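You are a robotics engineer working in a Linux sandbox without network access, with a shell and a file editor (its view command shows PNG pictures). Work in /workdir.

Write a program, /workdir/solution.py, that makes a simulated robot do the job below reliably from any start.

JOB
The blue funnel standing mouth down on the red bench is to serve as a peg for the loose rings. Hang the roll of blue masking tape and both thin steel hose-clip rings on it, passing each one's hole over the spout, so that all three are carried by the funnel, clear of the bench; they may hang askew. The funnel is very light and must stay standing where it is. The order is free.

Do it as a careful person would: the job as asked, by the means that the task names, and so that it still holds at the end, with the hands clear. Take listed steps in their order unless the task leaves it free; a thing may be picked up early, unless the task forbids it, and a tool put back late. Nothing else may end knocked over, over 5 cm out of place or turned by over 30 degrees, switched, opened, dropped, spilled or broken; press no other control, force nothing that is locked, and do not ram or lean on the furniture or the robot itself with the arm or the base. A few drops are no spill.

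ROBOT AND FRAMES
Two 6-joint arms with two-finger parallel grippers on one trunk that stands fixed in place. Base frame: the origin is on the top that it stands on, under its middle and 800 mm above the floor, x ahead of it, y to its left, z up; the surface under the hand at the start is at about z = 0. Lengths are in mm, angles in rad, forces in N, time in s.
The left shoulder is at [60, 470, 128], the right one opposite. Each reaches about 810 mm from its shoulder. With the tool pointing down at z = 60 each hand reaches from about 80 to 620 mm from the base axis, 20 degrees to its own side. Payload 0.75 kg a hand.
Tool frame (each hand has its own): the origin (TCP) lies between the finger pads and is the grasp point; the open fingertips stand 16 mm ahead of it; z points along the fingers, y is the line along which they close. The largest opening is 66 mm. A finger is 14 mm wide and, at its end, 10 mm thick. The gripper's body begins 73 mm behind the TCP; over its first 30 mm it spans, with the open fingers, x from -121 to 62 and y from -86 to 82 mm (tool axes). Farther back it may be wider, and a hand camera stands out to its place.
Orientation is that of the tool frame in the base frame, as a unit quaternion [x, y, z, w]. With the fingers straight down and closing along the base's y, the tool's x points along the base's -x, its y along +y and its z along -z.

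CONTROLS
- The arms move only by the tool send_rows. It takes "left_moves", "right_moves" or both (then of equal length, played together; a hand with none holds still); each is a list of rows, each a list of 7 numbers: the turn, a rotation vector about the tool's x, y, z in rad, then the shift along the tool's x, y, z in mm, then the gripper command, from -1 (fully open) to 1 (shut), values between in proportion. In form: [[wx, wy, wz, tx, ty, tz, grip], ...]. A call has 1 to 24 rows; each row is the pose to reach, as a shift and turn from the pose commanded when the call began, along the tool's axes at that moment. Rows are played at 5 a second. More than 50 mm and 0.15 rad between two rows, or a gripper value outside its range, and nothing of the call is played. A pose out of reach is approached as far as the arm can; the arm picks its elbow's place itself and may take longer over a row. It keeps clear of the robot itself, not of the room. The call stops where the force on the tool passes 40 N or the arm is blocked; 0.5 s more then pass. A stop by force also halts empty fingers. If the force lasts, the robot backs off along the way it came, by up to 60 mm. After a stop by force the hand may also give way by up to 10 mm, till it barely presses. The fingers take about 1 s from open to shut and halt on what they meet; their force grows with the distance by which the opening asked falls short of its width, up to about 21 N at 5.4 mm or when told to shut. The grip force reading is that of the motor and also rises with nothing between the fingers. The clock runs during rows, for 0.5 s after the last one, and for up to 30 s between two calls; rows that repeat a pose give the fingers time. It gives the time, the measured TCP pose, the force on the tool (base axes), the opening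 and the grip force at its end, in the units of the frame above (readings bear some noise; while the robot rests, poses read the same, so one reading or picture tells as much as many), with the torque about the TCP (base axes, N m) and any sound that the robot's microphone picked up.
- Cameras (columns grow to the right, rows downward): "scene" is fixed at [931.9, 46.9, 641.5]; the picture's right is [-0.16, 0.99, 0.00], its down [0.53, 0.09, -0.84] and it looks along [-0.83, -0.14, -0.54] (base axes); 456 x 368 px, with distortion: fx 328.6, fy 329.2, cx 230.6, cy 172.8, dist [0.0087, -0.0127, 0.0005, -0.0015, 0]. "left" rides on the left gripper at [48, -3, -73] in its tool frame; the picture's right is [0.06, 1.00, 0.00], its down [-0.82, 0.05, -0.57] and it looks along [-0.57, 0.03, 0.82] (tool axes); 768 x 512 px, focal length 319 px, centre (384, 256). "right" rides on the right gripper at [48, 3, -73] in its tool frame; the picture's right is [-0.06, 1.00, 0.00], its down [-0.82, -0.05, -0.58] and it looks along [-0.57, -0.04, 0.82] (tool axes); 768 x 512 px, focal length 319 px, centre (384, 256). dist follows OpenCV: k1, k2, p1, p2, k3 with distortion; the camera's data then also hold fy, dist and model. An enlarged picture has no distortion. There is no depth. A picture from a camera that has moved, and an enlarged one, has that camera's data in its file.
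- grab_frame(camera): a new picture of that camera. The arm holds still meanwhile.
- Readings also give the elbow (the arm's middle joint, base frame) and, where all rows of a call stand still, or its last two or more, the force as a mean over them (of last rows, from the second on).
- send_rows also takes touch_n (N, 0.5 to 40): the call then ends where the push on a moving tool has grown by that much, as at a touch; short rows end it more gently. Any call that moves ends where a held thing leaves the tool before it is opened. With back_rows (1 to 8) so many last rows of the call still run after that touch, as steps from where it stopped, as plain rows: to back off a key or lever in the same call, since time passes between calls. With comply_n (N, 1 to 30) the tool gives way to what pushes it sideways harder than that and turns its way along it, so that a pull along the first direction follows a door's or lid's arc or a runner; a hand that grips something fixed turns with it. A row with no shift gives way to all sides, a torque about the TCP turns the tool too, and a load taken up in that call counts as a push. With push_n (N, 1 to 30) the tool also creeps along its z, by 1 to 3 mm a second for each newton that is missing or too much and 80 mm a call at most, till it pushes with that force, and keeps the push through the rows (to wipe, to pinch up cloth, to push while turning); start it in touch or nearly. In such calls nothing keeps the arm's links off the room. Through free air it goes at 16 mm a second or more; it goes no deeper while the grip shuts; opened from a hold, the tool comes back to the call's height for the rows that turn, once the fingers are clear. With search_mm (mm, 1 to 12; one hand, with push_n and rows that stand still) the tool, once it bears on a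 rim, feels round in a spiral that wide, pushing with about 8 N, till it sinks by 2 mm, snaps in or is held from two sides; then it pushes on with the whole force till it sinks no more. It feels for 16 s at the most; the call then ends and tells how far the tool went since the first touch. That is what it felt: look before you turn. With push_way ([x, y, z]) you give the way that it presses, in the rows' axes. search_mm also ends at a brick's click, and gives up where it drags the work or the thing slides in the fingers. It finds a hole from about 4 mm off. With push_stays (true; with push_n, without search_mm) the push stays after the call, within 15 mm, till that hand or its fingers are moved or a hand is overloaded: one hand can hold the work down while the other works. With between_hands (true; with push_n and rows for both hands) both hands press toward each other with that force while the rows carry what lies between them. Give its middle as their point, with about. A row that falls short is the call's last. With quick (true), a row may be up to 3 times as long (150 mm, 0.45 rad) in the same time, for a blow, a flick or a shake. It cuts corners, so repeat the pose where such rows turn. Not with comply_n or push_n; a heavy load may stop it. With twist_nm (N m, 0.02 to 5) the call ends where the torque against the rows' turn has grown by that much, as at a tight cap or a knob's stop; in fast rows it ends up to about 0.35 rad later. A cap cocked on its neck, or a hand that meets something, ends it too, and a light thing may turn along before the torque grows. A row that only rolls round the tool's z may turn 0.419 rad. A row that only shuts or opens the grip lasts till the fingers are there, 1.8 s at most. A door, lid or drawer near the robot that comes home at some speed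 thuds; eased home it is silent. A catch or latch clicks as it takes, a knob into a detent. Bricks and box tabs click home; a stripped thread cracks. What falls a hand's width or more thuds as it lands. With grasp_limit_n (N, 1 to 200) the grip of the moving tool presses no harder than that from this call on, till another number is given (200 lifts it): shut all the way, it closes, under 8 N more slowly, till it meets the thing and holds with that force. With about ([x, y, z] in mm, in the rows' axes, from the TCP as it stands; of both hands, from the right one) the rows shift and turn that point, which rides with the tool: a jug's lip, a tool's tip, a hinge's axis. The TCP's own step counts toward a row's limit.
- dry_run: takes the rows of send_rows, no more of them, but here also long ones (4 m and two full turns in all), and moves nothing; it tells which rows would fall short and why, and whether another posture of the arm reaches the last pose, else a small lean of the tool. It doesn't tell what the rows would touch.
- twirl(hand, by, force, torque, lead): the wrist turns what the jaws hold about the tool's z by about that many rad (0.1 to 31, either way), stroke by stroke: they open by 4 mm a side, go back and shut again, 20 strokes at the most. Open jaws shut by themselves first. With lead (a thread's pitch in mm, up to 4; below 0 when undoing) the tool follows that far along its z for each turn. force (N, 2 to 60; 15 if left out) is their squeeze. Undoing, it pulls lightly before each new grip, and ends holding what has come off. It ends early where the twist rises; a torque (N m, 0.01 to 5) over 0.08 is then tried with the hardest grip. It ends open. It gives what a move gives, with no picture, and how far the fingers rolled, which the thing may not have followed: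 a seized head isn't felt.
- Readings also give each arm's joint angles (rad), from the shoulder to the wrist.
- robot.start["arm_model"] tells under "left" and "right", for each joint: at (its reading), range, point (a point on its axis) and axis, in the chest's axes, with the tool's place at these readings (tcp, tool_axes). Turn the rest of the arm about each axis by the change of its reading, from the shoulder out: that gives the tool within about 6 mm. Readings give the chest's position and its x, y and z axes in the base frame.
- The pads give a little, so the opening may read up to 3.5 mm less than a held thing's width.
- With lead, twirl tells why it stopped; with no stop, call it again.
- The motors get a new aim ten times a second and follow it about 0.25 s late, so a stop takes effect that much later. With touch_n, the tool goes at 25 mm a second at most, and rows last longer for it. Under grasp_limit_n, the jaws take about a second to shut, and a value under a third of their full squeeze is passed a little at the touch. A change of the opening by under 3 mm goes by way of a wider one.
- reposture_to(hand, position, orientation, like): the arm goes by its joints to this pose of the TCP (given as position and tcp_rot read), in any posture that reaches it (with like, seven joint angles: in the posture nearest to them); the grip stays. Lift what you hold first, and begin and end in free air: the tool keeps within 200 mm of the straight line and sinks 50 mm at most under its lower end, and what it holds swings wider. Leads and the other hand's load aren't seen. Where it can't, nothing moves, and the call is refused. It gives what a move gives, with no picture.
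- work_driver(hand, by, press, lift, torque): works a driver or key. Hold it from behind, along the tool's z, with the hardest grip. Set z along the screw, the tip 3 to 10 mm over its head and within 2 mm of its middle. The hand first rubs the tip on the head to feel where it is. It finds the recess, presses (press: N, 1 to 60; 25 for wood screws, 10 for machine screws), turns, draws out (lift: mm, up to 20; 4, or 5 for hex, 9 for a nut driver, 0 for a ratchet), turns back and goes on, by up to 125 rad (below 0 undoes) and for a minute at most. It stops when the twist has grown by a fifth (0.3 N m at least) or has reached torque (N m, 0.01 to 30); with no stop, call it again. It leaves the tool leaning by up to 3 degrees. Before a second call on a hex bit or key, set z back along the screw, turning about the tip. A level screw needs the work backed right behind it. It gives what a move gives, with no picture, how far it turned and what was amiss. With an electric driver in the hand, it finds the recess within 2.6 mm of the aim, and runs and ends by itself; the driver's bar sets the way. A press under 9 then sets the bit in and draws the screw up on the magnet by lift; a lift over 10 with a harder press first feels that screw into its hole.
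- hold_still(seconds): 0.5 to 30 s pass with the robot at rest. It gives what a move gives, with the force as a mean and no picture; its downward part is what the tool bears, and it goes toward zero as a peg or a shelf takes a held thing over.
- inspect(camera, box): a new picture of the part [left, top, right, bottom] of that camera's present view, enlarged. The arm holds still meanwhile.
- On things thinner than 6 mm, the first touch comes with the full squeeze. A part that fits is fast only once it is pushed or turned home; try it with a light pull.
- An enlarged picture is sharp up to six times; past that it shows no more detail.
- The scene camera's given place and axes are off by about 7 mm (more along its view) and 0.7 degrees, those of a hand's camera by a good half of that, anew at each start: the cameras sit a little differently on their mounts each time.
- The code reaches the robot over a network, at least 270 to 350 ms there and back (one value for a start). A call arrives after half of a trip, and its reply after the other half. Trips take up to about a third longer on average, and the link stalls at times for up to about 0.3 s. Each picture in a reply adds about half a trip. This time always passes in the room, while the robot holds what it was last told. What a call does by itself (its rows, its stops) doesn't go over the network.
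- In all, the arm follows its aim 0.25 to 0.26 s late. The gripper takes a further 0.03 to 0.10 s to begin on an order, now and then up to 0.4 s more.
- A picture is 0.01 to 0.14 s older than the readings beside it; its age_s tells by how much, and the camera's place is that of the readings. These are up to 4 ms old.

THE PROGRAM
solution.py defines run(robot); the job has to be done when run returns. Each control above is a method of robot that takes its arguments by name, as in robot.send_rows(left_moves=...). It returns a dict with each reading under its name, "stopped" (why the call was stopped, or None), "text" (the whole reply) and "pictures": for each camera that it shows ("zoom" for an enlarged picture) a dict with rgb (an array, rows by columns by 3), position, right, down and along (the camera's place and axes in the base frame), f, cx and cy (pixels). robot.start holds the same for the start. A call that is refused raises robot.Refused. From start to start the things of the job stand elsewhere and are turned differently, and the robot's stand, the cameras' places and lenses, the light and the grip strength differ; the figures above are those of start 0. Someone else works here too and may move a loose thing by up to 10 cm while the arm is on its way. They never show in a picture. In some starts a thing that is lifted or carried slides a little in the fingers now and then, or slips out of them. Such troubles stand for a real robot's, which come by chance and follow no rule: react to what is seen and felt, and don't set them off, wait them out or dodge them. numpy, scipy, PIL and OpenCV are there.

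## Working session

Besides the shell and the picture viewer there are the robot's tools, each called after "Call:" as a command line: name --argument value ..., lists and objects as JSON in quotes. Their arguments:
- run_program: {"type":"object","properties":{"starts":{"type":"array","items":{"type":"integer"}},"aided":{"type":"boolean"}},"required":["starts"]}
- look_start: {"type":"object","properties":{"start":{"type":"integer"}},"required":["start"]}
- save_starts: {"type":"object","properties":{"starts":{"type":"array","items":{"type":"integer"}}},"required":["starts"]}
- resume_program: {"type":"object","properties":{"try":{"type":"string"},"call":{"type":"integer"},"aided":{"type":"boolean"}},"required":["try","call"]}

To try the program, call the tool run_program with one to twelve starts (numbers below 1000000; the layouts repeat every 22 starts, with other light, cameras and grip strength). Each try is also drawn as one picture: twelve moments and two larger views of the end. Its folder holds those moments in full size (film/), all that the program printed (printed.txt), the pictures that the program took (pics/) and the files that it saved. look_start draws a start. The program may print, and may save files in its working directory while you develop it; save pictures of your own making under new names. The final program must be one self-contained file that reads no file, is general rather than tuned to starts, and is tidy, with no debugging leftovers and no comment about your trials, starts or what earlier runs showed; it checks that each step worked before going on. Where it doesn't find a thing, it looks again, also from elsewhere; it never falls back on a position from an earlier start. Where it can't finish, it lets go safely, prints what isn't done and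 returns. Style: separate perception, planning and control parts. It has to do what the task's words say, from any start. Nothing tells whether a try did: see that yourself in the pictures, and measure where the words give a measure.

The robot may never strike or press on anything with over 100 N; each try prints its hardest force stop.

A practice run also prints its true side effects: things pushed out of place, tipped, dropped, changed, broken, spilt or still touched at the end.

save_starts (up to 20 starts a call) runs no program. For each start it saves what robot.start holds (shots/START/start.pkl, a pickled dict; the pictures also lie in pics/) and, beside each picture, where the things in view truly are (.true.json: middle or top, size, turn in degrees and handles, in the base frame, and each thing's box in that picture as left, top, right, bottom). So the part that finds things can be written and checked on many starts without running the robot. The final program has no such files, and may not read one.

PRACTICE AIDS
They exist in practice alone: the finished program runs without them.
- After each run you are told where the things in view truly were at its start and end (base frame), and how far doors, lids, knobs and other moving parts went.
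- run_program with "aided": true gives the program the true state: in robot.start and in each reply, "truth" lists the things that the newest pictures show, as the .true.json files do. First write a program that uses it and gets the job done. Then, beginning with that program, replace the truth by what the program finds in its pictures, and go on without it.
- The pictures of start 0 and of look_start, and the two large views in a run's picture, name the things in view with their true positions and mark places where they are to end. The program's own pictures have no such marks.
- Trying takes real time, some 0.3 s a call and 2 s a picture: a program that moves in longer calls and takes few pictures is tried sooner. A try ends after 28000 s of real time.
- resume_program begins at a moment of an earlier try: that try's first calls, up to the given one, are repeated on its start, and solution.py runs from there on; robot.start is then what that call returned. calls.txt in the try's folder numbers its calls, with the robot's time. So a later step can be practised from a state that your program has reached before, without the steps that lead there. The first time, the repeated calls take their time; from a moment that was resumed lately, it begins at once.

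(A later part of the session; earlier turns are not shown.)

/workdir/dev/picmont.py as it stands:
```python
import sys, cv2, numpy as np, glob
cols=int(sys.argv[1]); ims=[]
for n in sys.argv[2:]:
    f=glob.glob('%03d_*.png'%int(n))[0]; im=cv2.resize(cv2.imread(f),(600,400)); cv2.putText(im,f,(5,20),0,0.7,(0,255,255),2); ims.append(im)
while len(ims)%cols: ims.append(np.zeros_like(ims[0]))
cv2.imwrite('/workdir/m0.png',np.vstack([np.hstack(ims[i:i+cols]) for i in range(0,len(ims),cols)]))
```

```bash
cd /workdir/dev; cat parts/10_basics.py parts/40_control.py; cat hook.py tplan.py x_lean.py
```

```text
"""Hangs a roll of tape and two hose clips on the spout of an upturned funnel.

The file has five parts: geometry, perception, planning, control and the job.
Lengths are in mm and angles in rad, in the base frame unless said otherwise.
"""
import re
from copy import copy
from dataclasses import dataclass, replace
from functools import partial
from itertools import product
from operator import attrgetter, itemgetter
from typing import Callable

import cv2
import numpy as np
from scipy.optimize import least_squares
from scipy.spatial.transform import Rotation

# =============================================================================
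# Geometry
# =============================================================================

UP = np.array([0.0, 0.0, 1.0])
FLAT = np.array([1.0, 1.0, 0.0])
TOOL_DOWN = np.diag([-1.0, 1.0, -1.0])
MAX_OPENING = 66.0
FINGERTIP = 16.0                     # how far the fingertips stand ahead of the TCP

# Round things are given as (radius, height) profiles, from the foot up.
FUNNEL = ((57.5, 0.0), (57.5, 6.0), (8.3, 71.5), (6.0, 125.0))
SPOUT_TOP = 125.0
SPOUT_BORE = 4.4
TAPE_OUTER, TAPE_CORE, TAPE_INNER, TAPE_HEIGHT = 56.0, 40.8, 38.0, 25.0
CLIP_RADIUS, CLIP_HEIGHT = 20.4, 9.0     # of the band; the radius is that of its top edge's middle
HOUSING_RADIUS, HOUSING_BULGE = 25.0, 10.0   # of the screw housing's middle; how far it stands out


def unit(vector):
    return vector / np.linalg.norm(vector, axis=-1, keepdims=True)


def turn(rotvec):
    return Rotation.from_rotvec(rotvec).as_matrix()


def rotvec_of(matrix):
    return Rotation.from_matrix(matrix).as_rotvec()


def wrap(angle):
    return (angle + np.pi) % (2 * np.pi) - np.pi


def heading(angle):
    """Level unit vector(s) at this angle from the base's x."""
    return np.stack([np.cos(angle), np.sin(angle), np.zeros_like(angle)], -1)


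def bearing(vector):
    return float(np.arctan2(vector[1], vector[0]))


def level_distance(a, b):
    return float(np.hypot(a[0] - b[0], a[1] - b[1]))


def angle_between(a, b):
    return float(np.arccos(np.clip(unit(a) @ unit(b), -1.0, 1.0)))


def turn_between(a, b):
    """The smallest rotation that takes direction a to direction b."""
    normal = np.cross(a, b)
    size = np.linalg.norm(normal)
    return turn(normal / size * np.arctan2(size, a @ b)) if size > 1e-9 else np.eye(3)


def seat_height(radius):
    """The height at which a level ring with a hole of this radius rests on the funnel."""
    return float(np.interp(radius, [FUNNEL[2][0], FUNNEL[1][0]], [FUNNEL[2][1], FUNNEL[1][1]]))


@dataclass(frozen=True)
class Pose:
    """A place and an orientation; the columns of axes are the frame's x, y and z."""
    place: np.ndarray
    axes: np.ndarray

    def to_base(self, points):
        return self.place + np.asarray(points) @ self.axes.T

    def to_local(self, points):
        return (np.asarray(points) - self.place) @ self.axes

    def shifted(self, shift):
        return Pose(self.place + shift, self.axes)

    def __matmul__(self, other):
        return Pose(self.to_base(other.place), self.axes @ other.axes)

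    def inverse(self):
        return Pose(-self.place @ self.axes, self.axes.T)


def upright(place):
    return Pose(np.asarray(place, float), np.eye(3))


def tool_axes(yaw, pitch=0.0, roll=0.0):
    """Fingers down with the camera facing along yaw; a positive pitch swings them that way."""
    return turn([0, 0, yaw]) @ turn([0, -pitch, 0]) @ turn([roll, 0, 0]) @ TOOL_DOWN


# =============================================================================
# Control
# =============================================================================

MAX_ROWS, MAX_CALL_TURN = 24, 2.0
MAX_ROW = np.array([45.0, 0.135])                         # distance and angle between two rows
MAX_LEAD = np.array([0.025, 0.08, 0.04, 0.03, 0.03, 0.03])   # of each joint's command over its reading
MAX_PUSH = 13.0                                           # upward force that friction can account for
MAX_SAG = 0.036                                           # of the whole arm, that friction can account for


class Setback(Exception):
    """A step did not work; the message says how."""


def friction_leads(shoulder, tool):
    """How far each joint's command must at least lead it, turning forward and turning back."""
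    load = level_distance(tool.place, shoulder) / 500
    return (np.array([0.0, 0.0, 0.008, 0.0, 0.002, 0.0]),
            np.array([0.0, -0.030 * load, -0.008, 0.0, -0.005, 0.0]))


class Hand:
    """One arm with its gripper and its camera."""

    def __init__(self, robot, side):
        self.robot, self.side = robot, side
        start = robot.start
        shoulder_on_chest = np.asarray(start["arm_model"][side]["point"][1])
        self.shoulder = start["chest position"] + shoulder_on_chest @ np.asarray(start["chest axes"])
        self.read(start)
        self.command, self.grip = self.pose, -1.0
        self.command_known = True    # no longer once the robot has changed it
        self.lens = View(start["pictures"][side])
        self.lens.camera = self.pose.inverse() @ self.lens.camera
        self.mount_error = None

    def read(self, reply):
        self.pose = Pose(np.asarray(reply[f"{self.side}_position"], float),
                         Rotation.from_quat(reply[f"{self.side}_tcp_rot"]).as_matrix())
        self.opening = float(reply[f"{self.side}_gripper_width"])
        self.pressing = reply[f"{self.side}_force"][2] > MAX_PUSH
        self.joint_readings = [float(angle) for angle in reply[f"{self.side}_joint angles"]]

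    def rows(self, commands):
        steps = [self.command.inverse() @ command for command in commands]
        return {f"{self.side}_moves": [[*map(float, rotvec_of(step.axes)), *map(float, step.place), self.grip]
                                       for step in steps]}

    def call(self, control, **arguments):
        try:
            return getattr(self.robot, control)(**arguments)
        except self.robot.Refused as refusal:
            raise Setback(f"{control} was refused: {refusal}") from refusal

    def send(self, commands):
        """Plays the commanded poses, in as many calls as it takes; tells whether all were in reach."""
        while commands:
            turned = [separation(self.command, command)[1] > MAX_CALL_TURN for command in commands[:MAX_ROWS]]
            count = (turned + [True]).index(True)
            reply = self.call("send_rows", **self.rows(commands[:count]))
            self.read(reply)
            self.command, commands = commands[count - 1], commands[count:]
            if reply["stopped"] or "out of reach" in reply["text"]:
                self.command, self.command_known = self.pose, False
                if reply["stopped"]:
                    raise Setback(reply["stopped"].split(";")[0])
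                return False
        return True

    def restate_command(self):
        """Commands the present pose outright, so that the command is known again. In free air only."""
        self.command_known, pose = True, self.pose
        try:
            self.read(self.robot.reposture_to(hand=self.side, position=pose.place.tolist(), like=self.joint_readings,
                                              orientation=Rotation.from_matrix(pose.axes).as_quat().tolist()))
            self.command = pose
        except self.robot.Refused:
            self.command_known = False

    def follow(self, path):
        """Takes the tool along the path; each joint's command leads by what its friction holds back."""
        joints = joints_of(self.shoulder, self.pose)
        lead = np.clip(wrap(joints_of(self.shoulder, self.command) - joints), -MAX_LEAD, MAX_LEAD)
        commands = [self.command]
        for pose in path + path[-1:]:
            goal = joints_of(self.shoulder, pose)
            way = np.where(np.abs(goal - joints) > 0.002, np.sign(goal - joints), 0)
            forward, back = friction_leads(self.shoulder, pose)
            lead = np.select([way > 0, way < 0], [np.maximum(lead, forward), np.minimum(lead, back)], lead)
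            joints = np.where(way != 0, goal, joints)
            last, command = commands[-1], frames_of(self.shoulder, goal + lead)[2]
            count = int(max(separation(last, command) / MAX_ROW)) + 1
            commands += [blend(last, command, row / count) for row in range(1, count + 1)]
        return self.send(commands[1:])

    def play(self):
        """How far from its goal friction alone may leave the tool."""
        return MAX_SAG * max(level_distance(self.pose.place, self.shoulder), 400.0)

    def move(self, goal, step=20.0, tolerance=np.inf):
        """Goes straight there, as far as it can, and nudges the tool on while it rests farther
        off than tolerance and presses on nothing."""
        for _ in range(3):
            in_reach = self.follow(straight(self.pose, goal, step))
            shortfall = separation(self.pose, goal)[0]
            if shortfall > max(tolerance, self.play()) and in_reach:
                raise Setback(f"something is in the {self.side} hand's way")
            if shortfall <= tolerance or self.pressing or not in_reach:
                break

    def travel(self, goal, step=40.0):
        """Goes there, over whatever stands on the bench."""
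        if not self.command_known:
            self.move(raised(self.pose), step=step)
            self.restate_command()
        in_reach = self.follow(route(self.shoulder, self.pose, goal, step))
        if not in_reach and separation(self.pose, goal)[0] > 2 * self.play():
            raise Setback(f"the {self.side} hand cannot get where it should")

    def come_down(self, goal, step, tolerance):
        """Reaches the goal from straight above, since the tool may sag on a way sideways."""
        self.travel(raised(goal, goal.place[2] + 25), step=20)
        self.move(goal, step, tolerance)

    def ease_off(self):
        """Takes the pressure off a tool that bears on something; friction keeps it where it is."""
        for _ in range(5):
            if self.pressing:
                self.send([self.command.shifted(2 * UP)] * 2)

    def rise(self):
        """Draws the fingers back along their own length, then lifts them to the travel height."""
        self.move(backed_off(self.pose, float(np.clip(170 - self.pose.place[2], 0, 90))), step=12)
        self.move(raised(self.pose))

    def reachable(self, way, ends):
        """For each of the end poses, whether the arm would get there after the poses of the way."""
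        short = re.search(r"fall short: rows? ([\d, ]+)", self.call("dry_run", **self.rows(way + ends))["text"])
        rows = [int(row) for row in re.findall(r"\d+", short[1])] if short else []
        return [row not in rows and min(rows, default=np.inf) > len(way) for row in len(way) + 1 + np.arange(len(ends))]

    def way_to(self, goal):
        """A few poses along the route there."""
        path = route(self.shoulder, self.pose, goal, 400.0)
        return [path[index] for index in np.linspace(0, len(path) - 1, 7).astype(int)[1:]]

    def room_at(self, goal, way, shifts):
        """The greatest of these shifts toward its own base with which the arm would reach the goal."""
        poses = [toward(self.shoulder, goal, shift) for shift in shifts]
        return max(shifts[self.reachable(way, poses)], default=-np.inf)

    def edge_in(self, goal):
        """Goes as near to a pose by the arm's own base as the robot allows. The elbow opens in the
        last stretch, so that its friction does not leave the tool short of the command."""
        for pose in (leaned(goal, 0.1).shifted(4 * UP), goal.shifted(UP)):
            shift = self.room_at(pose, [], np.arange(-22.0, 1.0))
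            if np.isfinite(shift):
                command = toward(self.shoulder, pose, shift - 0.5)
                self.send(straight(self.command, command, 10) + [command])

    def set_opening(self, opening):
        grip = float(np.clip(1 - 2 * opening / MAX_OPENING, -1, 1))
        if grip != self.grip:
            self.grip = grip
            self.send([self.command] * 3)

    def look(self, point=None, half_width=None):
        """A new picture: the whole view, or enlarged to hold half_width round a point."""
        if point is None:
            view = View(self.call("grab_frame", camera=self.side)["pictures"][self.side])
        else:
            box = self.lens.box_around(self.pose.to_local(point), half_width)
            view = View(self.call("inspect", camera=self.side, box=box)["pictures"]["zoom"])
        self.pose = view.camera @ self.lens.camera.inverse()
        if self.mount_error is not None:
            view.camera = view.camera.shifted(self.pose.axes @ self.mount_error)
        view.mask_fingers(self.pose, self.opening)
        return view


# ---------------- development hook (not part of the final program) ----------------
import pickle as _pickle, builtins as _b, traceback as _tb, time as _time
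np.set_printoptions(precision=1, suppress=True, linewidth=220)
_LOG = open('log.txt', 'a')
_S = dict(n=0, t=0.0, truth={}, data=[], hand=None)
def log(*a): _b.print(*a, file=_LOG, flush=True)
def print(*a):
    log('PRINT', *a); _b.print(*a)
def _truth(r):
    for n in ('funnel', 'masking tape', 'hose clip'):
        ts = [t for t in (r.get('truth') or []) if t['name'] == n]
        if ts:
            s = ' '.join('%s t%.0f' % (np.array(t['centre'], float), t.get('tilt', 0)) for t in ts)
            v = np.array([[*t['centre'], t.get('tilt', 0)] for t in ts], float); o = _S['truth'].get(n)
            if o is None or o.shape != v.shape or np.abs(o - v).max() > 1.5: log('      truth', n, s); _S['truth'][n] = v
class _Robot:
    def __init__(s, robot): s._r = robot; s.start = robot.start; s.Refused = robot.Refused; s.n = 0; _truth(robot.start)
    def __getattr__(s, name):
        f = getattr(s._r, name)
        def call(**kw):
            s.n += 1
            r = f(**kw)
            if name == 'send_rows':
                side = 'left' if 'left_moves' in kw else 'right'
                rows = kw[side + '_moves']
                log('  #%d rows %s n=%d d=%s t=%.1f p=%s w=%.1f F=%s %s' % (s.n, side[0], len(rows), np.array(rows[-1][3:6]), r['time'], np.array(r[side + '_position']), r[side + '_gripper_width'], np.array(r[side + '_force']).round(), r['stopped'] or ''))
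                if r['stopped'] or 'sound' in r['text'].lower() or 'short' in r['text']: log('    TEXT', [l[:260] for l in r['text'].split('\n') if not l.startswith(('left_', 'right_', 'chest', 'time', 'left joints', 'right joints', 'stops so', 'stopped'))])
            elif name == 'reposture_to': log('  #%d reposture' % s.n, np.array(kw['position']), np.array(r[kw['hand'] + '_position']), r['stopped'])
            elif name == 'dry_run':
                if 'fall short' in r['text']: log('  #%d dry' % s.n, r['text'][:130].replace('\n', ' '))
            _truth(r); _S['time'] = r.get('time', _S.get('time'))
            for k, c in (r.get('pictures') or {}).items(): _S['last'] = c
            return r
        return call
_look = Hand.look
def _look2(self, *a, **k):
    v = _look(self, *a, **k)
    v.index = len(_S['data']); _S['hand'] = self
    _S['data'].append(dict(cam=_S['last'], p=self.pose.place, R=self.pose.axes, w=self.opening, mount=self.mount_error, fits=[], call=self.robot.n))
    log('  #%d look %d %s' % (self.robot.n, v.index, 'zoom' if a else ''))
    return v
Hand.look = _look2
def _rel(p):
    return _S['hand'].pose.to_local(p) if _S['hand'] else p
_fit = fit_outlines
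def fit_outlines(view, fn, *a, **k):
    s = _fit(view, fn, *a, **k)
    if hasattr(view, 'index'): _S['data'][view.index]['fits'].append((fn.__name__, s.pose.place, s.pose.axes, s.support))
    return s
_fc = fit_circles
def fit_circles(view, circles, *a, **k):
    s = _fc(view, circles, *a, **k)
    if hasattr(view, 'index'): _S['data'][view.index]['fits'].append(('tape_circ' if circles[0][0] > 40 else 'clip_circ', s.pose.place, s.pose.axes, s.support))
    return s
def _say(tag, s):
    log('     fit %s s=%.2f at %s tilt %s | in tool %s %s' % (tag, s.support, s.place, np.degrees(s.axis[:2]), _rel(s.place), np.degrees((s.axis @ _S['hand'].pose.axes)[:2])))
def _finder(tag, f):
    def g(*a, **k):
        r = f(*a, **k)
        if isinstance(r, np.ndarray): log('     fit spout at', r, '| in tool', _rel(r))
        else:
            for s in (r if isinstance(r, list) else [r] if r else []): _say(tag, s)
        return r
    return g
for _k in (TAPE, CLIP): object.__setattr__(_k, 'find', _finder(_k.name[-4:], _k.find))
find_funnel, find_held, find_spout = _finder('funnel', find_funnel), _finder('held', find_held), _finder('spout', find_spout)
find_standing_clips = _finder("tilted", find_standing_clips)
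def _wrap(name):
    f = getattr(Job, name)
    def g(self, *a, **k):
        t = _time.process_time()
        log('>', name, *[getattr(x, 'name', None) or getattr(x, 'side', '') for x in a])
        r = f(self, *a, **k)
        log('<', name, ('yaw %.2f pitch %.2f off %d room %.0f %s' % (r.yaw, r.pitch, r.offset, r.room, getattr(r, 'pull', ''))) if isinstance(r, Grasp) else r if isinstance(r, int) else '', 'cpu %.1f' % (_time.process_time() - t))
        return r
    setattr(Job, name, g)
for _n in ('survey', 'choose_grasp', 'pick', 'carry_to_spout', 'close_in', 'let_go', 'put_down', 'inspect_funnel', 'hemmed_in', 'look_with_funnel', 'tip_over', 'draw_out'):
    if hasattr(Job, _n): _wrap(_n)
_follow = Hand.follow
def _follow2(self, path):
    r = _follow(self, path)
    log('     err', self.pose.place - path[-1].place, np.degrees(rotvec_of(self.pose.axes @ path[-1].axes.T)))
    return r
Hand.follow = _follow2
_cc = Grasp.can_close
def _cc2(self, tool, ring):
    off = self.aim(tool, ring).place - tool.place
    log('     can_close off %.1f %.1f %.1f' % (off @ heading(self.yaw), off @ tool.axes[:, 1], off[2]))
    return _cc(self, tool, ring)
Grasp.can_close = _cc2
_run = run
def run(robot):
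    try: _run(_Robot(robot))
    except BaseException:
        log(_tb.format_exc()); raise
    finally:
        for d in _S['data']:
            d['cam'] = dict(d['cam']); d['cam']['rgb'] = cv2.imencode('.png', d['cam']['rgb'])[1]
        log('END t', _S.get('time'), 'mount', _S['hand'] and _S['hand'].mount_error)
        _pickle.dump(_S['data'], open('data.pkl', 'wb'))
from common import *
SH=[np.array([60.,470,128]),np.array([60.,-470,128])]
class NoClutter:
    def gaps(s,*a): return lambda p: np.full(len(p),99.)
def obst(F):
    F=np.array([*F,0.]); return fixtures(SH)+[(F,FUNNEL,FIRM),(F,FUNNEL_TAB,1.0),(F,TAPE.hung_shape,FIRM),(F,CLIP.hung_shape,FIRM)]
if __name__=='__main__':
  for F,P in (((210,281),(150,422)),((210,281),(143,426)),((210,281),(138,428)),((243,105),(52,65)),((243,105),(45,58)),((243,105),(40,52))):
    ring=Sighting(upright([*P,0]),0.9)
    for sh in SH:
        R=sorted([(c,g) for c,g in rank_grasps(sh,CLIP,ring,Obstacles(obst(F),NoClutter(),ring.place,30)) if np.isfinite(c)],key=itemgetter(0))
        print(P,sh[1],len(R),[('%.1f'%c,'%.2f'%wrap(g.yaw-bearing(ring.place-sh)),g.pitch) for c,g in R[:4]])

# ---- development test: lay a clip across the lead again and again, and take it from there ----
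_HOSE = np.array([[339., 80, 0], [332, 125, 0], [339, 189, 0], [363, 241, 0]])
def _lay_on_hose(self, rng):
    hand, hold = self.hand, self.hold
    s = rng.uniform(0, 3); i = int(s); spot = _HOSE[i] + (s - i) * (_HOSE[i + 1] - _HOSE[i])
    spot = spot + [rng.uniform(-8, 18), 0, 0]
    yaw = bearing(spot - hand.shoulder) + rng.uniform(-1.3, 1.3)
    axes = min((tool_axes(yaw, p) for p in np.linspace(-0.4, 0.4, 9)), key=hold.askew)
    rest = hold.tool_for(axes, spot + 19 * UP)
    log('LAY at', spot)
    hand.travel(backed_off(rest, HOVER), step=30)
    hand.move(backed_off(rest, 30), step=15)
    hand.move(rest, step=10)
    self.let_go()
    self.bench.losses.append(spot)
    self.failed.clear()
    hand.travel(overlooks(hand.shoulder, spot + 100 * UP)[0])
    return spot
def _run_test(self):
    bench = self.bench
    rng = np.random.default_rng(int(abs(self.hand.lens.camera.place).sum() * 1000 + self.hand.lens.colours.sum()) % 100000)
    self.use(self.hand)
    self.search(lambda: bench.funnel is not None and bench.loose[CLIP])
    spot = np.array([340., 160, 0]); laid = 0
    for _ in range(11):
        try:
            near = lambda: [r for r in bench.loose[CLIP] if level_distance(r.place, spot) < (90 if laid else 900)]
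            if not self.search(near): log('ROUND lost'); break
            ring = min(near(), key=lambda r: level_distance(r.place, spot))
            log('ROUND pick', ring.place, 'tilt %.2f' % ring.tilt)
            self.pick(CLIP, ring)
            log('ROUND held bite %.1f askew %.2f' % (self.hold.bite, self.hold.askew(tool_axes(0))))
            if laid == 6:
                self.hang(); log('ROUND hung', self.inspect_funnel(CLIP)); break
            spot = _lay_on_hose(self, rng); laid += 1
        except Setback as setback:
            log('ROUND setback', setback); print(setback); self.recover()
Job.run = _run_test
```

```bash
cd /workdir/runs/055_start133; cat printed.txt | head -30; ls pics | grep png | tr '\n' ' ' | cut -c1-1800; cd pics; python3 /workdir/dev/picmont.py 3 85 86 90 91 94 97 99 102 107
```

```text
Trying again: the roll of tape is not where it was.
Trying again: the hose clip is not in the fingers.
Trying again: there is no way to take the hose clip.
Trying again: there is no way to take the hose clip.
Trying again: there is no way to take the hose clip.
Trying again: there is no way to take the hose clip.
Trying again: there is no way to take the hose clip.
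Trying again: there is no way to take the hose clip.
Trying again: there is no way to take the hose clip.
Trying again: there is no way to take the hose clip.
Trying again: there is no way to take the hose clip.
Trying again: there is no way to take the hose clip.
Trying again: there is no way to take the hose clip.
Trying again: there is no way to take the hose clip.
Trying again: there is no way to take the hose clip.
Trying again: there is no way to take the hose clip.
Trying again: there is no way to take the hose clip.
Trying again: there is no way to take the hose clip.
Trying again: there is no way to take the hose clip.
Trying again: there is no way to take the hose clip.
Done: roll of tape, 1 of 1 seen hanging on the funnel.
Not done: hose clip, 1 of 2 seen hanging on the funnel.
000_left.png 000_right.png 000_scene.png 002_left.png 003_zoom.png 006_left.png 010_left.png 013_left.png 016_left.png 019_left.png 024_left.png 025_zoom.png 030_zoom.png 032_zoom.png 037_left.png 041_left.png 042_zoom.png 047_zoom.png 050_zoom.png 052_zoom.png 054_zoom.png 058_zoom.png 064_left.png 068_zoom.png 073_zoom.png 082_zoom.png 085_left.png 086_zoom.png 090_left.png 091_zoom.png 094_zoom.png 097_zoom.png 099_zoom.png 102_zoom.png 107_zoom.png 124_left.png 125_zoom.png 128_zoom.png 130_zoom.png 133_zoom.png 135_zoom.png 139_zoom.png 143_left.png 146_zoom.png 151_zoom.png 158_zoom.png 159_left.png 160_zoom.png 163_left.png 165_left.png 168_left.png 170_left.png 171_zoom.png 174_left.png 175_zoom.png 180_left.png 181_zoom.png 186_left.png 188_zoom.png 190_left.png 191_zoom.png 196_left.png 197_zoom.png 203_left.png 204_zoom.png 206_left.png 207_zoom.png 212_left.png 213_zoom.png 216_left.png 217_zoom.png 222_left.png 223_zoom.png 228_left.png 229_zoom.png 232_left.png 233_zoom.png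 238_left.png 239_zoom.png 244_left.png 245_zoom.png 248_left.png 249_zoom.png 254_left.png 255_zoom.png 260_left.png 261_zoom.png 264_left.png 265_zoom.png 270_left.png 271_zoom.png 276_left.png 277_zoom.png 280_left.png 281_zoom.png 286_left.png 287_zoom.png 292_left.png 293_zoom.png 295_left.png 296_zoom.png 302_left.png 303_zoom.png 308_left.png 309_zoom.png 311_left.png 312_zoom.png 318_left.png 319_zoom.png 324_left.png 325_zoom.png 327_left.png 328_zoom.png 333_left.png 334_zoom.png 340_left.png 341_zoom.png 343_left.png 344_zoom.png 349_left.png 350_zoom.png 355_left.png 356_zoom.png 359_left.png 360_zoom.png 365_left.png 366_zoom.png 371_left.png 372_zoom.png 374_left.png 375_zoom.png 380_left.png 381_zoom.png 387_left.png 388_zoom.png 390_left.png 391_zoom.png 396_left.png 397_
```

View /workdir/m0.png

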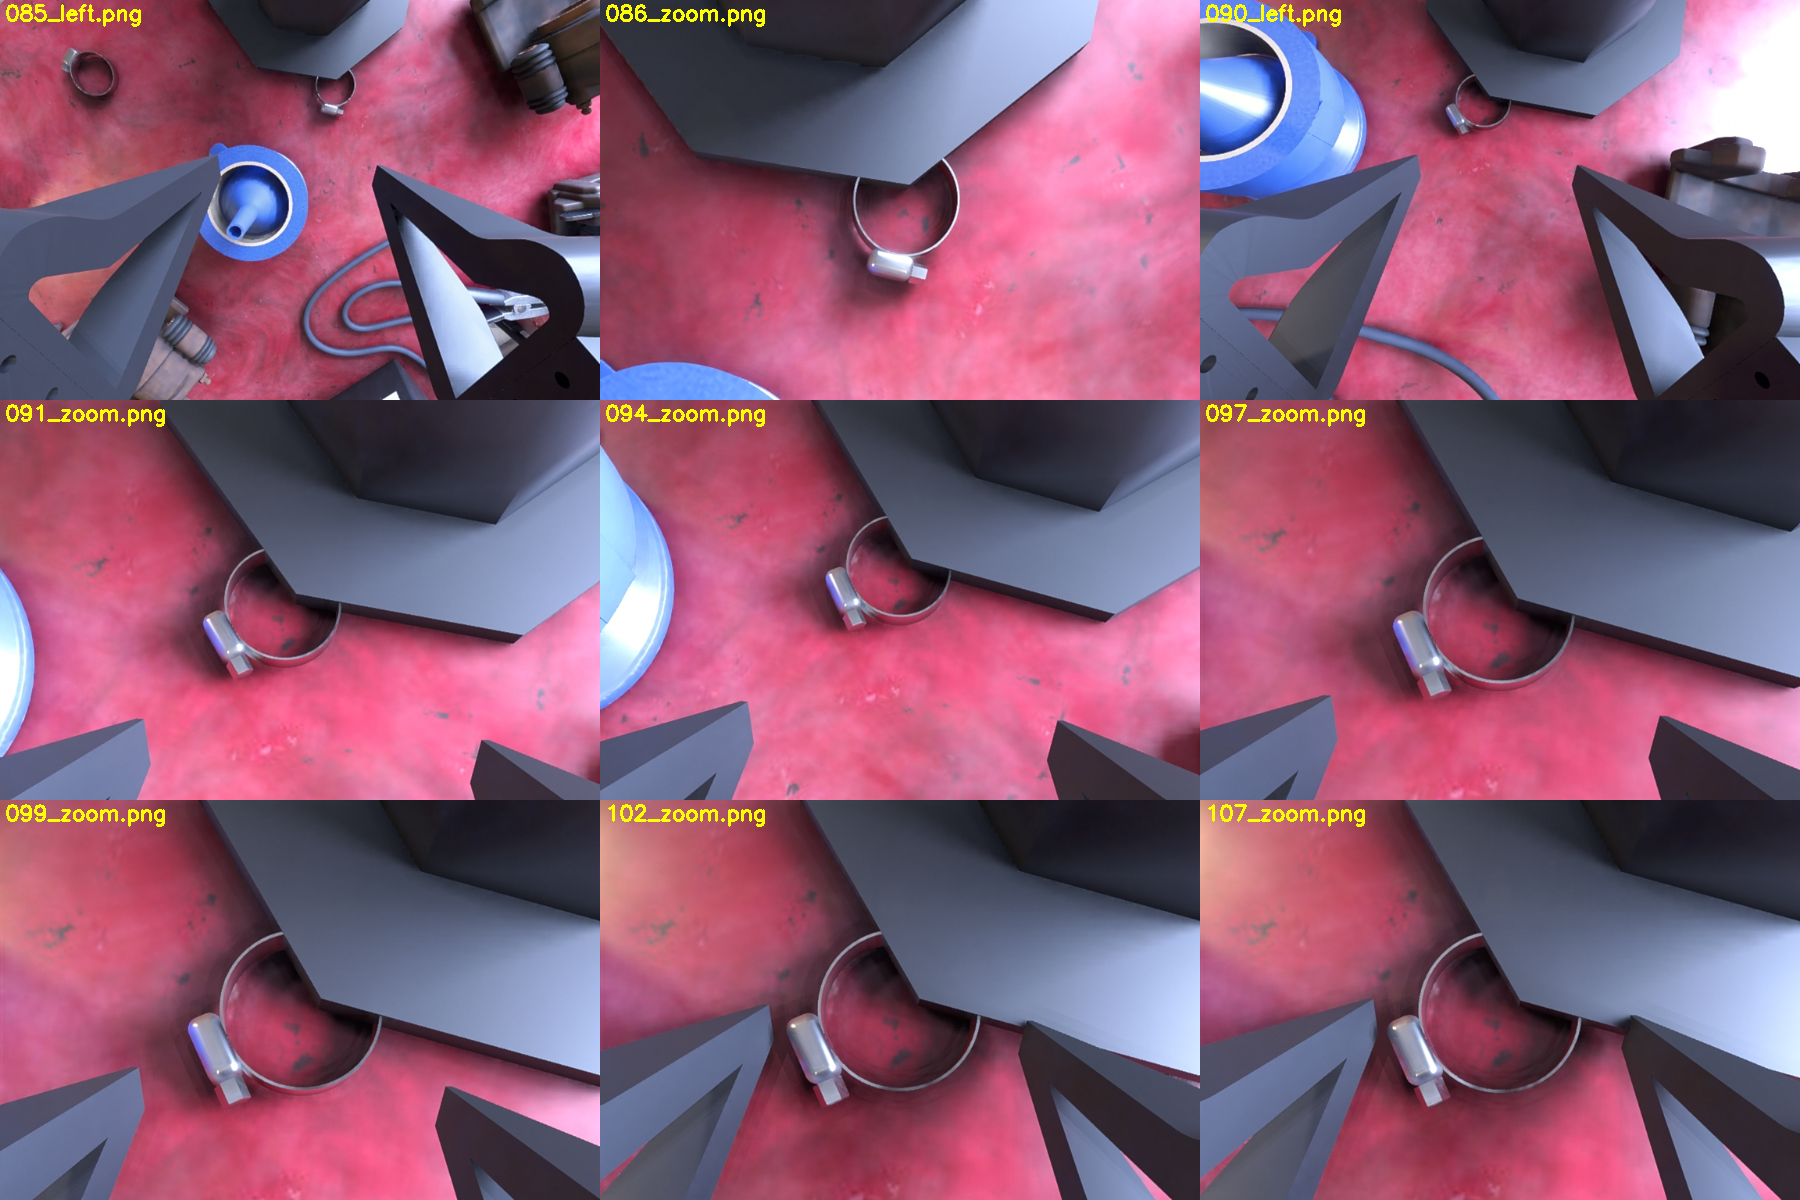

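```bash
cd /workdir/runs/055_start133; sed -n '85,122p;159,182p' calls.txt | cut -c1-200; cd pics; python3 /workdir/dev/picmont.py 3 159 160 163 165 168 170 171 174 175
```

```text
85 196.5 s send_rows
86 196.9 s dry_run
87 198.2 s send_rows
88 200.1 s send_rows
89 202.6 s send_rows
90 205.4 s send_rows
91 208.9 s send_rows
92 211.2 s send_rows
93 213.7 s dry_run
94 214.9 s send_rows
95 216.0 s reposture_to
96 220.5 s send_rows
97 220.9 s grab_frame
98 221.7 s inspect
99 224.3 s dry_run
100 225.8 s send_rows
101 226.2 s inspect
102 230.1 s send_rows
103 230.5 s inspect
104 234.3 s send_rows
105 234.7 s inspect
106 238.3 s send_rows
107 238.7 s inspect
108 242.1 s send_rows
109 243.9 s send_rows
110 246.3 s send_rows
111 246.7 s inspect
112 250.7 s dry_run
113 255.7 s send_rows
114 256.0 s grab_frame
115 261.1 s send_rows
116 262.9 s send_rows
117 263.4 s inspect
118 269.2 s send_rows
119 271.4 s send_rows
120 273.3 s send_rows
121 273.6 s inspect
122 279.3 s send_rows
159 375.3 s dry_run
160 378.6 s send_rows
161 378.9 s grab_frame
162 379.6 s inspect
163 382.5 s dry_run
164 382.9 s dry_run
165 385.3 s send_rows
166 387.0 s send_rows
167 387.4 s grab_frame
168 389.9 s inspect
169 394.1 s send_rows
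170 394.5 s grab_frame
171 395.7 s inspect
172 398.0 s dry_run
173 398.4 s dry_run
174 399.6 s send_rows
175 400.9 s send_rows
176 401.3 s grab_frame
177 405.8 s inspect
178 409.5 s send_rows
179 409.9 s grab_frame
180 411.2 s inspect
181 413.8 s dry_run
182 414.3 s dry_run
```

View /workdir/m0.png

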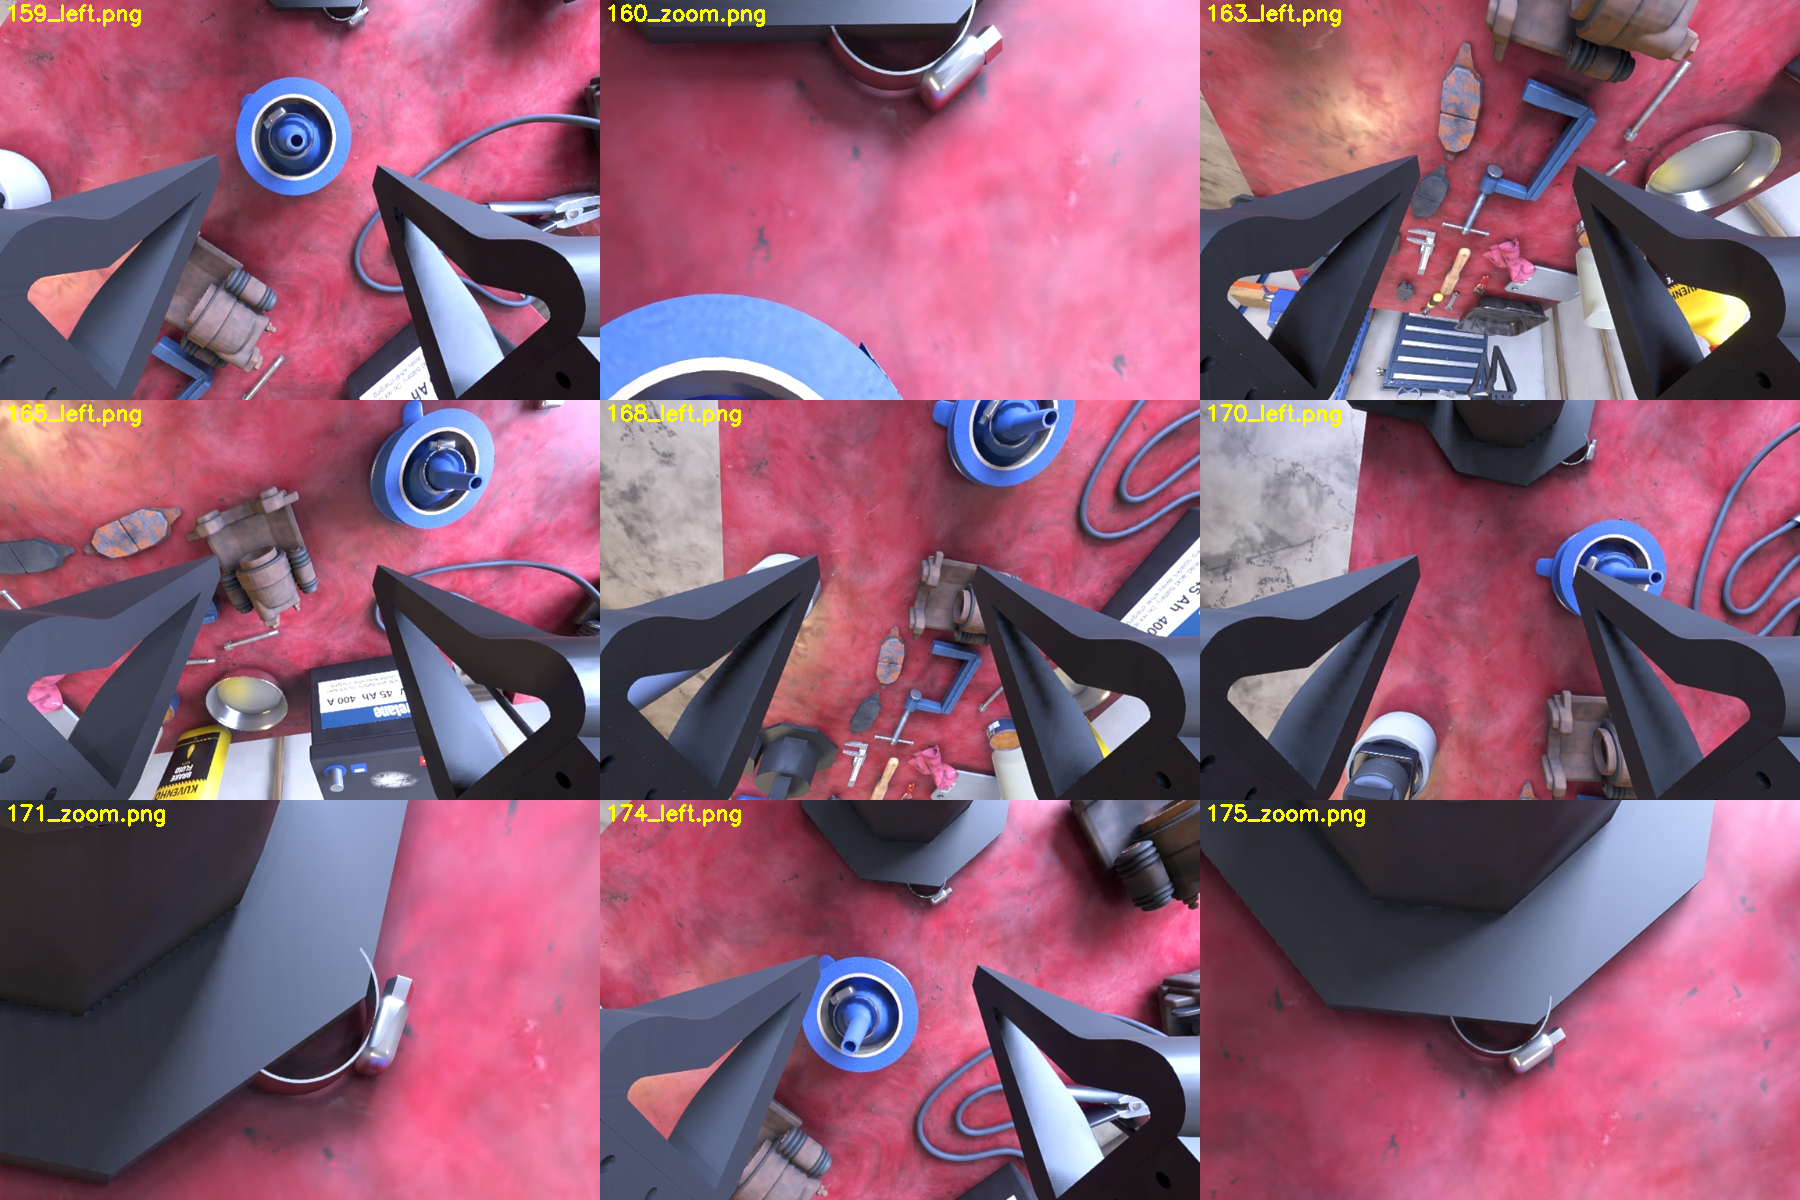

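```bash
cd /workdir/dev; cat x_hook.py | head -60; echo ------; cat x_chord.py | head -50; echo -----; grep -n "draw_out" -A32 parts_048hook/50_job.py | head -70; grep -n "def rank_draw\|def rank_hook\|def rank_pull" -A22 parts_048hook/30_planning.py; ls ../runs | cut -d_ -f1 | uniq -c | tail -22 | tr '\n' ' '
```

```text
def _exp(robot):
    job = Job(robot); bench = job.bench
    job.use(job.hand)
    job.search(lambda: len(bench.loose[CLIP]) >= 2 and bench.funnel is not None)
    fixed = [np.zeros(3), job.hands[0].shoulder]
    ring = min(bench.loose[CLIP], key=lambda r: min(level_distance(r.place, fixed[0]) + 30, level_distance(r.place, fixed[1])))
    try:
        ring = job.draw_out(ring)
        print('drawn to', ring.place)
    except Setback as e:
        print('setback', e); job.recover()
    job.park()
_run = _exp
------

def _resumed(robot, start_no):
    first = _pickle.load(open('/workdir/shots/%d/start.pkl' % start_no, 'rb'))
    now = robot.start
    robot.start = first
    job = Job(robot)
    for hand in job.hands:
        hand.read(now); hand.command = hand.pose; hand.command_known = False
    return job

def _exp(robot):
    job = _resumed(robot, 11); hand = job.hand
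    hand.mount_error = np.array([0.3, 0.3, 3.5])
    hand.move(backed_off(hand.pose, 30)); hand.restate_command()
    ring = Sighting(upright([171.6, 433.9, 11.6]), 1)
    grasp = Grasp(CLIP, -0.17, -0.68, 0.0)
    for d in (-9, 5, 7, 9, 11):
        out = heading(grasp.yaw) * d
        for back in (35, 15, 0):
            ring = job.look_again(CLIP, ring, 25)
            hand.move(backed_off(grasp.aim(hand.pose, ring), back).shifted(out), step=12, tolerance=1.5)
        ring = job.look_again(CLIP, ring, 25)
        off = grasp.aim(hand.pose, ring).place - hand.pose.place
        log('CHORD', d, 'off', off @ heading(grasp.yaw), off[2])
        low = hand.pose
        hand.set_opening(5); w = hand.opening
        hand.move(backed_off(hand.pose, 35), step=10)
        hand.look(hand.pose.place, 50)
        log('CHORD   opening', w, hand.opening, _S['truth']['hose clip'][1])
        hand.move(low, step=10)
        hand.set_opening(66)
        hand.move(backed_off(hand.pose, 40))
_run = _exp
-----
286:    def draw_out(self, clip):
287-        """Draws a clip into the open, with the shut fingers in its hole; gives it as it then lies."""
288-        hook, clip = self.approach(HOOKED_CLIP, clip)
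289-        self.hand.ease_off()
290-        self.hand.move(self.hand.pose.shifted(hook.pull - 2 * UP), step=6)
291-        self.let_go()
292-        return self.look_again(CLIP, Sighting(clip.pose.shifted(hook.pull), clip.support), 45)
293-
294-    def pick(self, kind, ring):
295-        """Takes the ring off the bench, and checks how it is held. After each two failures at
296-        one place, a clip is first drawn away from there."""
297-        self.bench.forget(kind, ring)
298-        if kind is CLIP and len(self.failures(ring)) % 3 == 2:
299:            ring = self.draw_out(ring)
300-        grasp, ring = self.approach(kind, ring)
301-        ring = self.settle(grasp, ring)
302-        hand = self.hand
303-        held = hand.pose.inverse() @ ring.pose
304-        self.taken_from = hand.pose
305-        self.hold = Hold(kind, held.shifted([0.0, grasp.offset - held.place[1], 0.0]))
306-        hand.set_opening(kind.widths[0] - 4)
307-        hand.move(toward(hand.shoulder, backed_off(hand.pose, 35), min(grasp.room - 15, 0)), step=10)
308-        self.check_hold()
309-        self.failed.pop()
310-        if self.hold.bite < 3 and self.shallow_holds < 2:
311-            self.shallow_holds += 1
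312-            raise Setback(f"the {kind.name} is held only by its edge")
313-
314-    def tip_over(self, clip):
315-        """Lays a clip that stands on its edge flat, with a stroke of the shut fingers."""
316-        self.use(self.choose_hand(CLIP, clip))
317-        hand, bench = self.hand, self.bench
318-        bench.forget(CLIP, clip)
319-        strokes = cheapest(rank_strokes(hand.shoulder, clip, bench.obstacles(clip.place * FLAT, CLIP.outer)))
320-        if not strokes:
321-            raise Setback("there is no way to tip the standing clip over")
322-        hand.travel(backed_off(strokes[0][0], HOVER))
323-        shift = (self.look_again(CLIP, clip, 50).place - clip.place) * FLAT
324-        bench.misled.append(clip.place)
325-        hand.set_opening(0.0)
326-        for pose in (backed_off(strokes[0][0], 45), *strokes[0]):
327-            hand.move(pose.shifted(shift), step=8)
328-        self.let_go()
329-
330-    def holds_something(self):
331-        return self.hold is not None and self.hold.kind.widths[0] < self.hand.opening < self.hold.kind.widths[1]
312:def rank_hooks(shoulder, kind, ring, obstacles):
313-    """The ways to draw this ring to a place where it is easier to take, as (cost, hook)."""
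314-    foot, points, ranked = ring.place * FLAT, gripper_points(kind.opening), []
315-    nearest = min(obstacles.solids, key=lambda solid: gap_to(foot[None], *solid[:2]))[0]
316-    entry, rim = 6 * unit(foot - nearest), circle(kind.outer, kind.height, full_turn(12))[0]
317-    for pull in 60 * heading(full_turn(10)):
318-        end = foot + entry + 0.85 * pull
319-        there = obstacles.cost(np.vstack([rim + end, rim + end - pull / 4]))
320-        if np.isfinite(there):
321-            there += min(cost for cost, _ in rank_grasps(shoulder, CLIP, Sighting(upright(end), 1.0), obstacles))
322-        for yaw, pitch in product(bearing(foot - shoulder) + YAWS, PITCHES if np.isfinite(there) else ()):
323-            hook = Hook(kind, yaw, pitch, 0.0, entry=entry, pull=pull)
324-            cost = sum(weight * approach_cost(shoulder, hook.pose(place), points, obstacles, kind.opening)
325-                       for weight, place in ((1.0, foot), (0.5, foot + pull)))
326-            ranked.append((cost + there + 2.5 * pitch ** 2, hook))
327-    return ranked
328-
329-
330-def rank_strokes(shoulder, clip, obstacles):
331-    """Strokes of the shut fingers that tip over a clip standing on its edge, as (cost, (from, to))."""
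332-    crown, points, ranked = clip.place * FLAT + 24 * UP, gripper_points(0.0), []
333-    for way, yaw, pitch in product((-1, 1), bearing(crown - shoulder) + YAWS[::2], PITCHES):
334-        axes = tool_axes(yaw, pitch)
     12 033       1 035       3 036       4 037       1 038       3 039       3 040       1 041       1 042       1 043      12 044      12 045       1 046       3 047       4 048      12 049      11 050      11 051       4 052       3 053       2 054      11 055 
```

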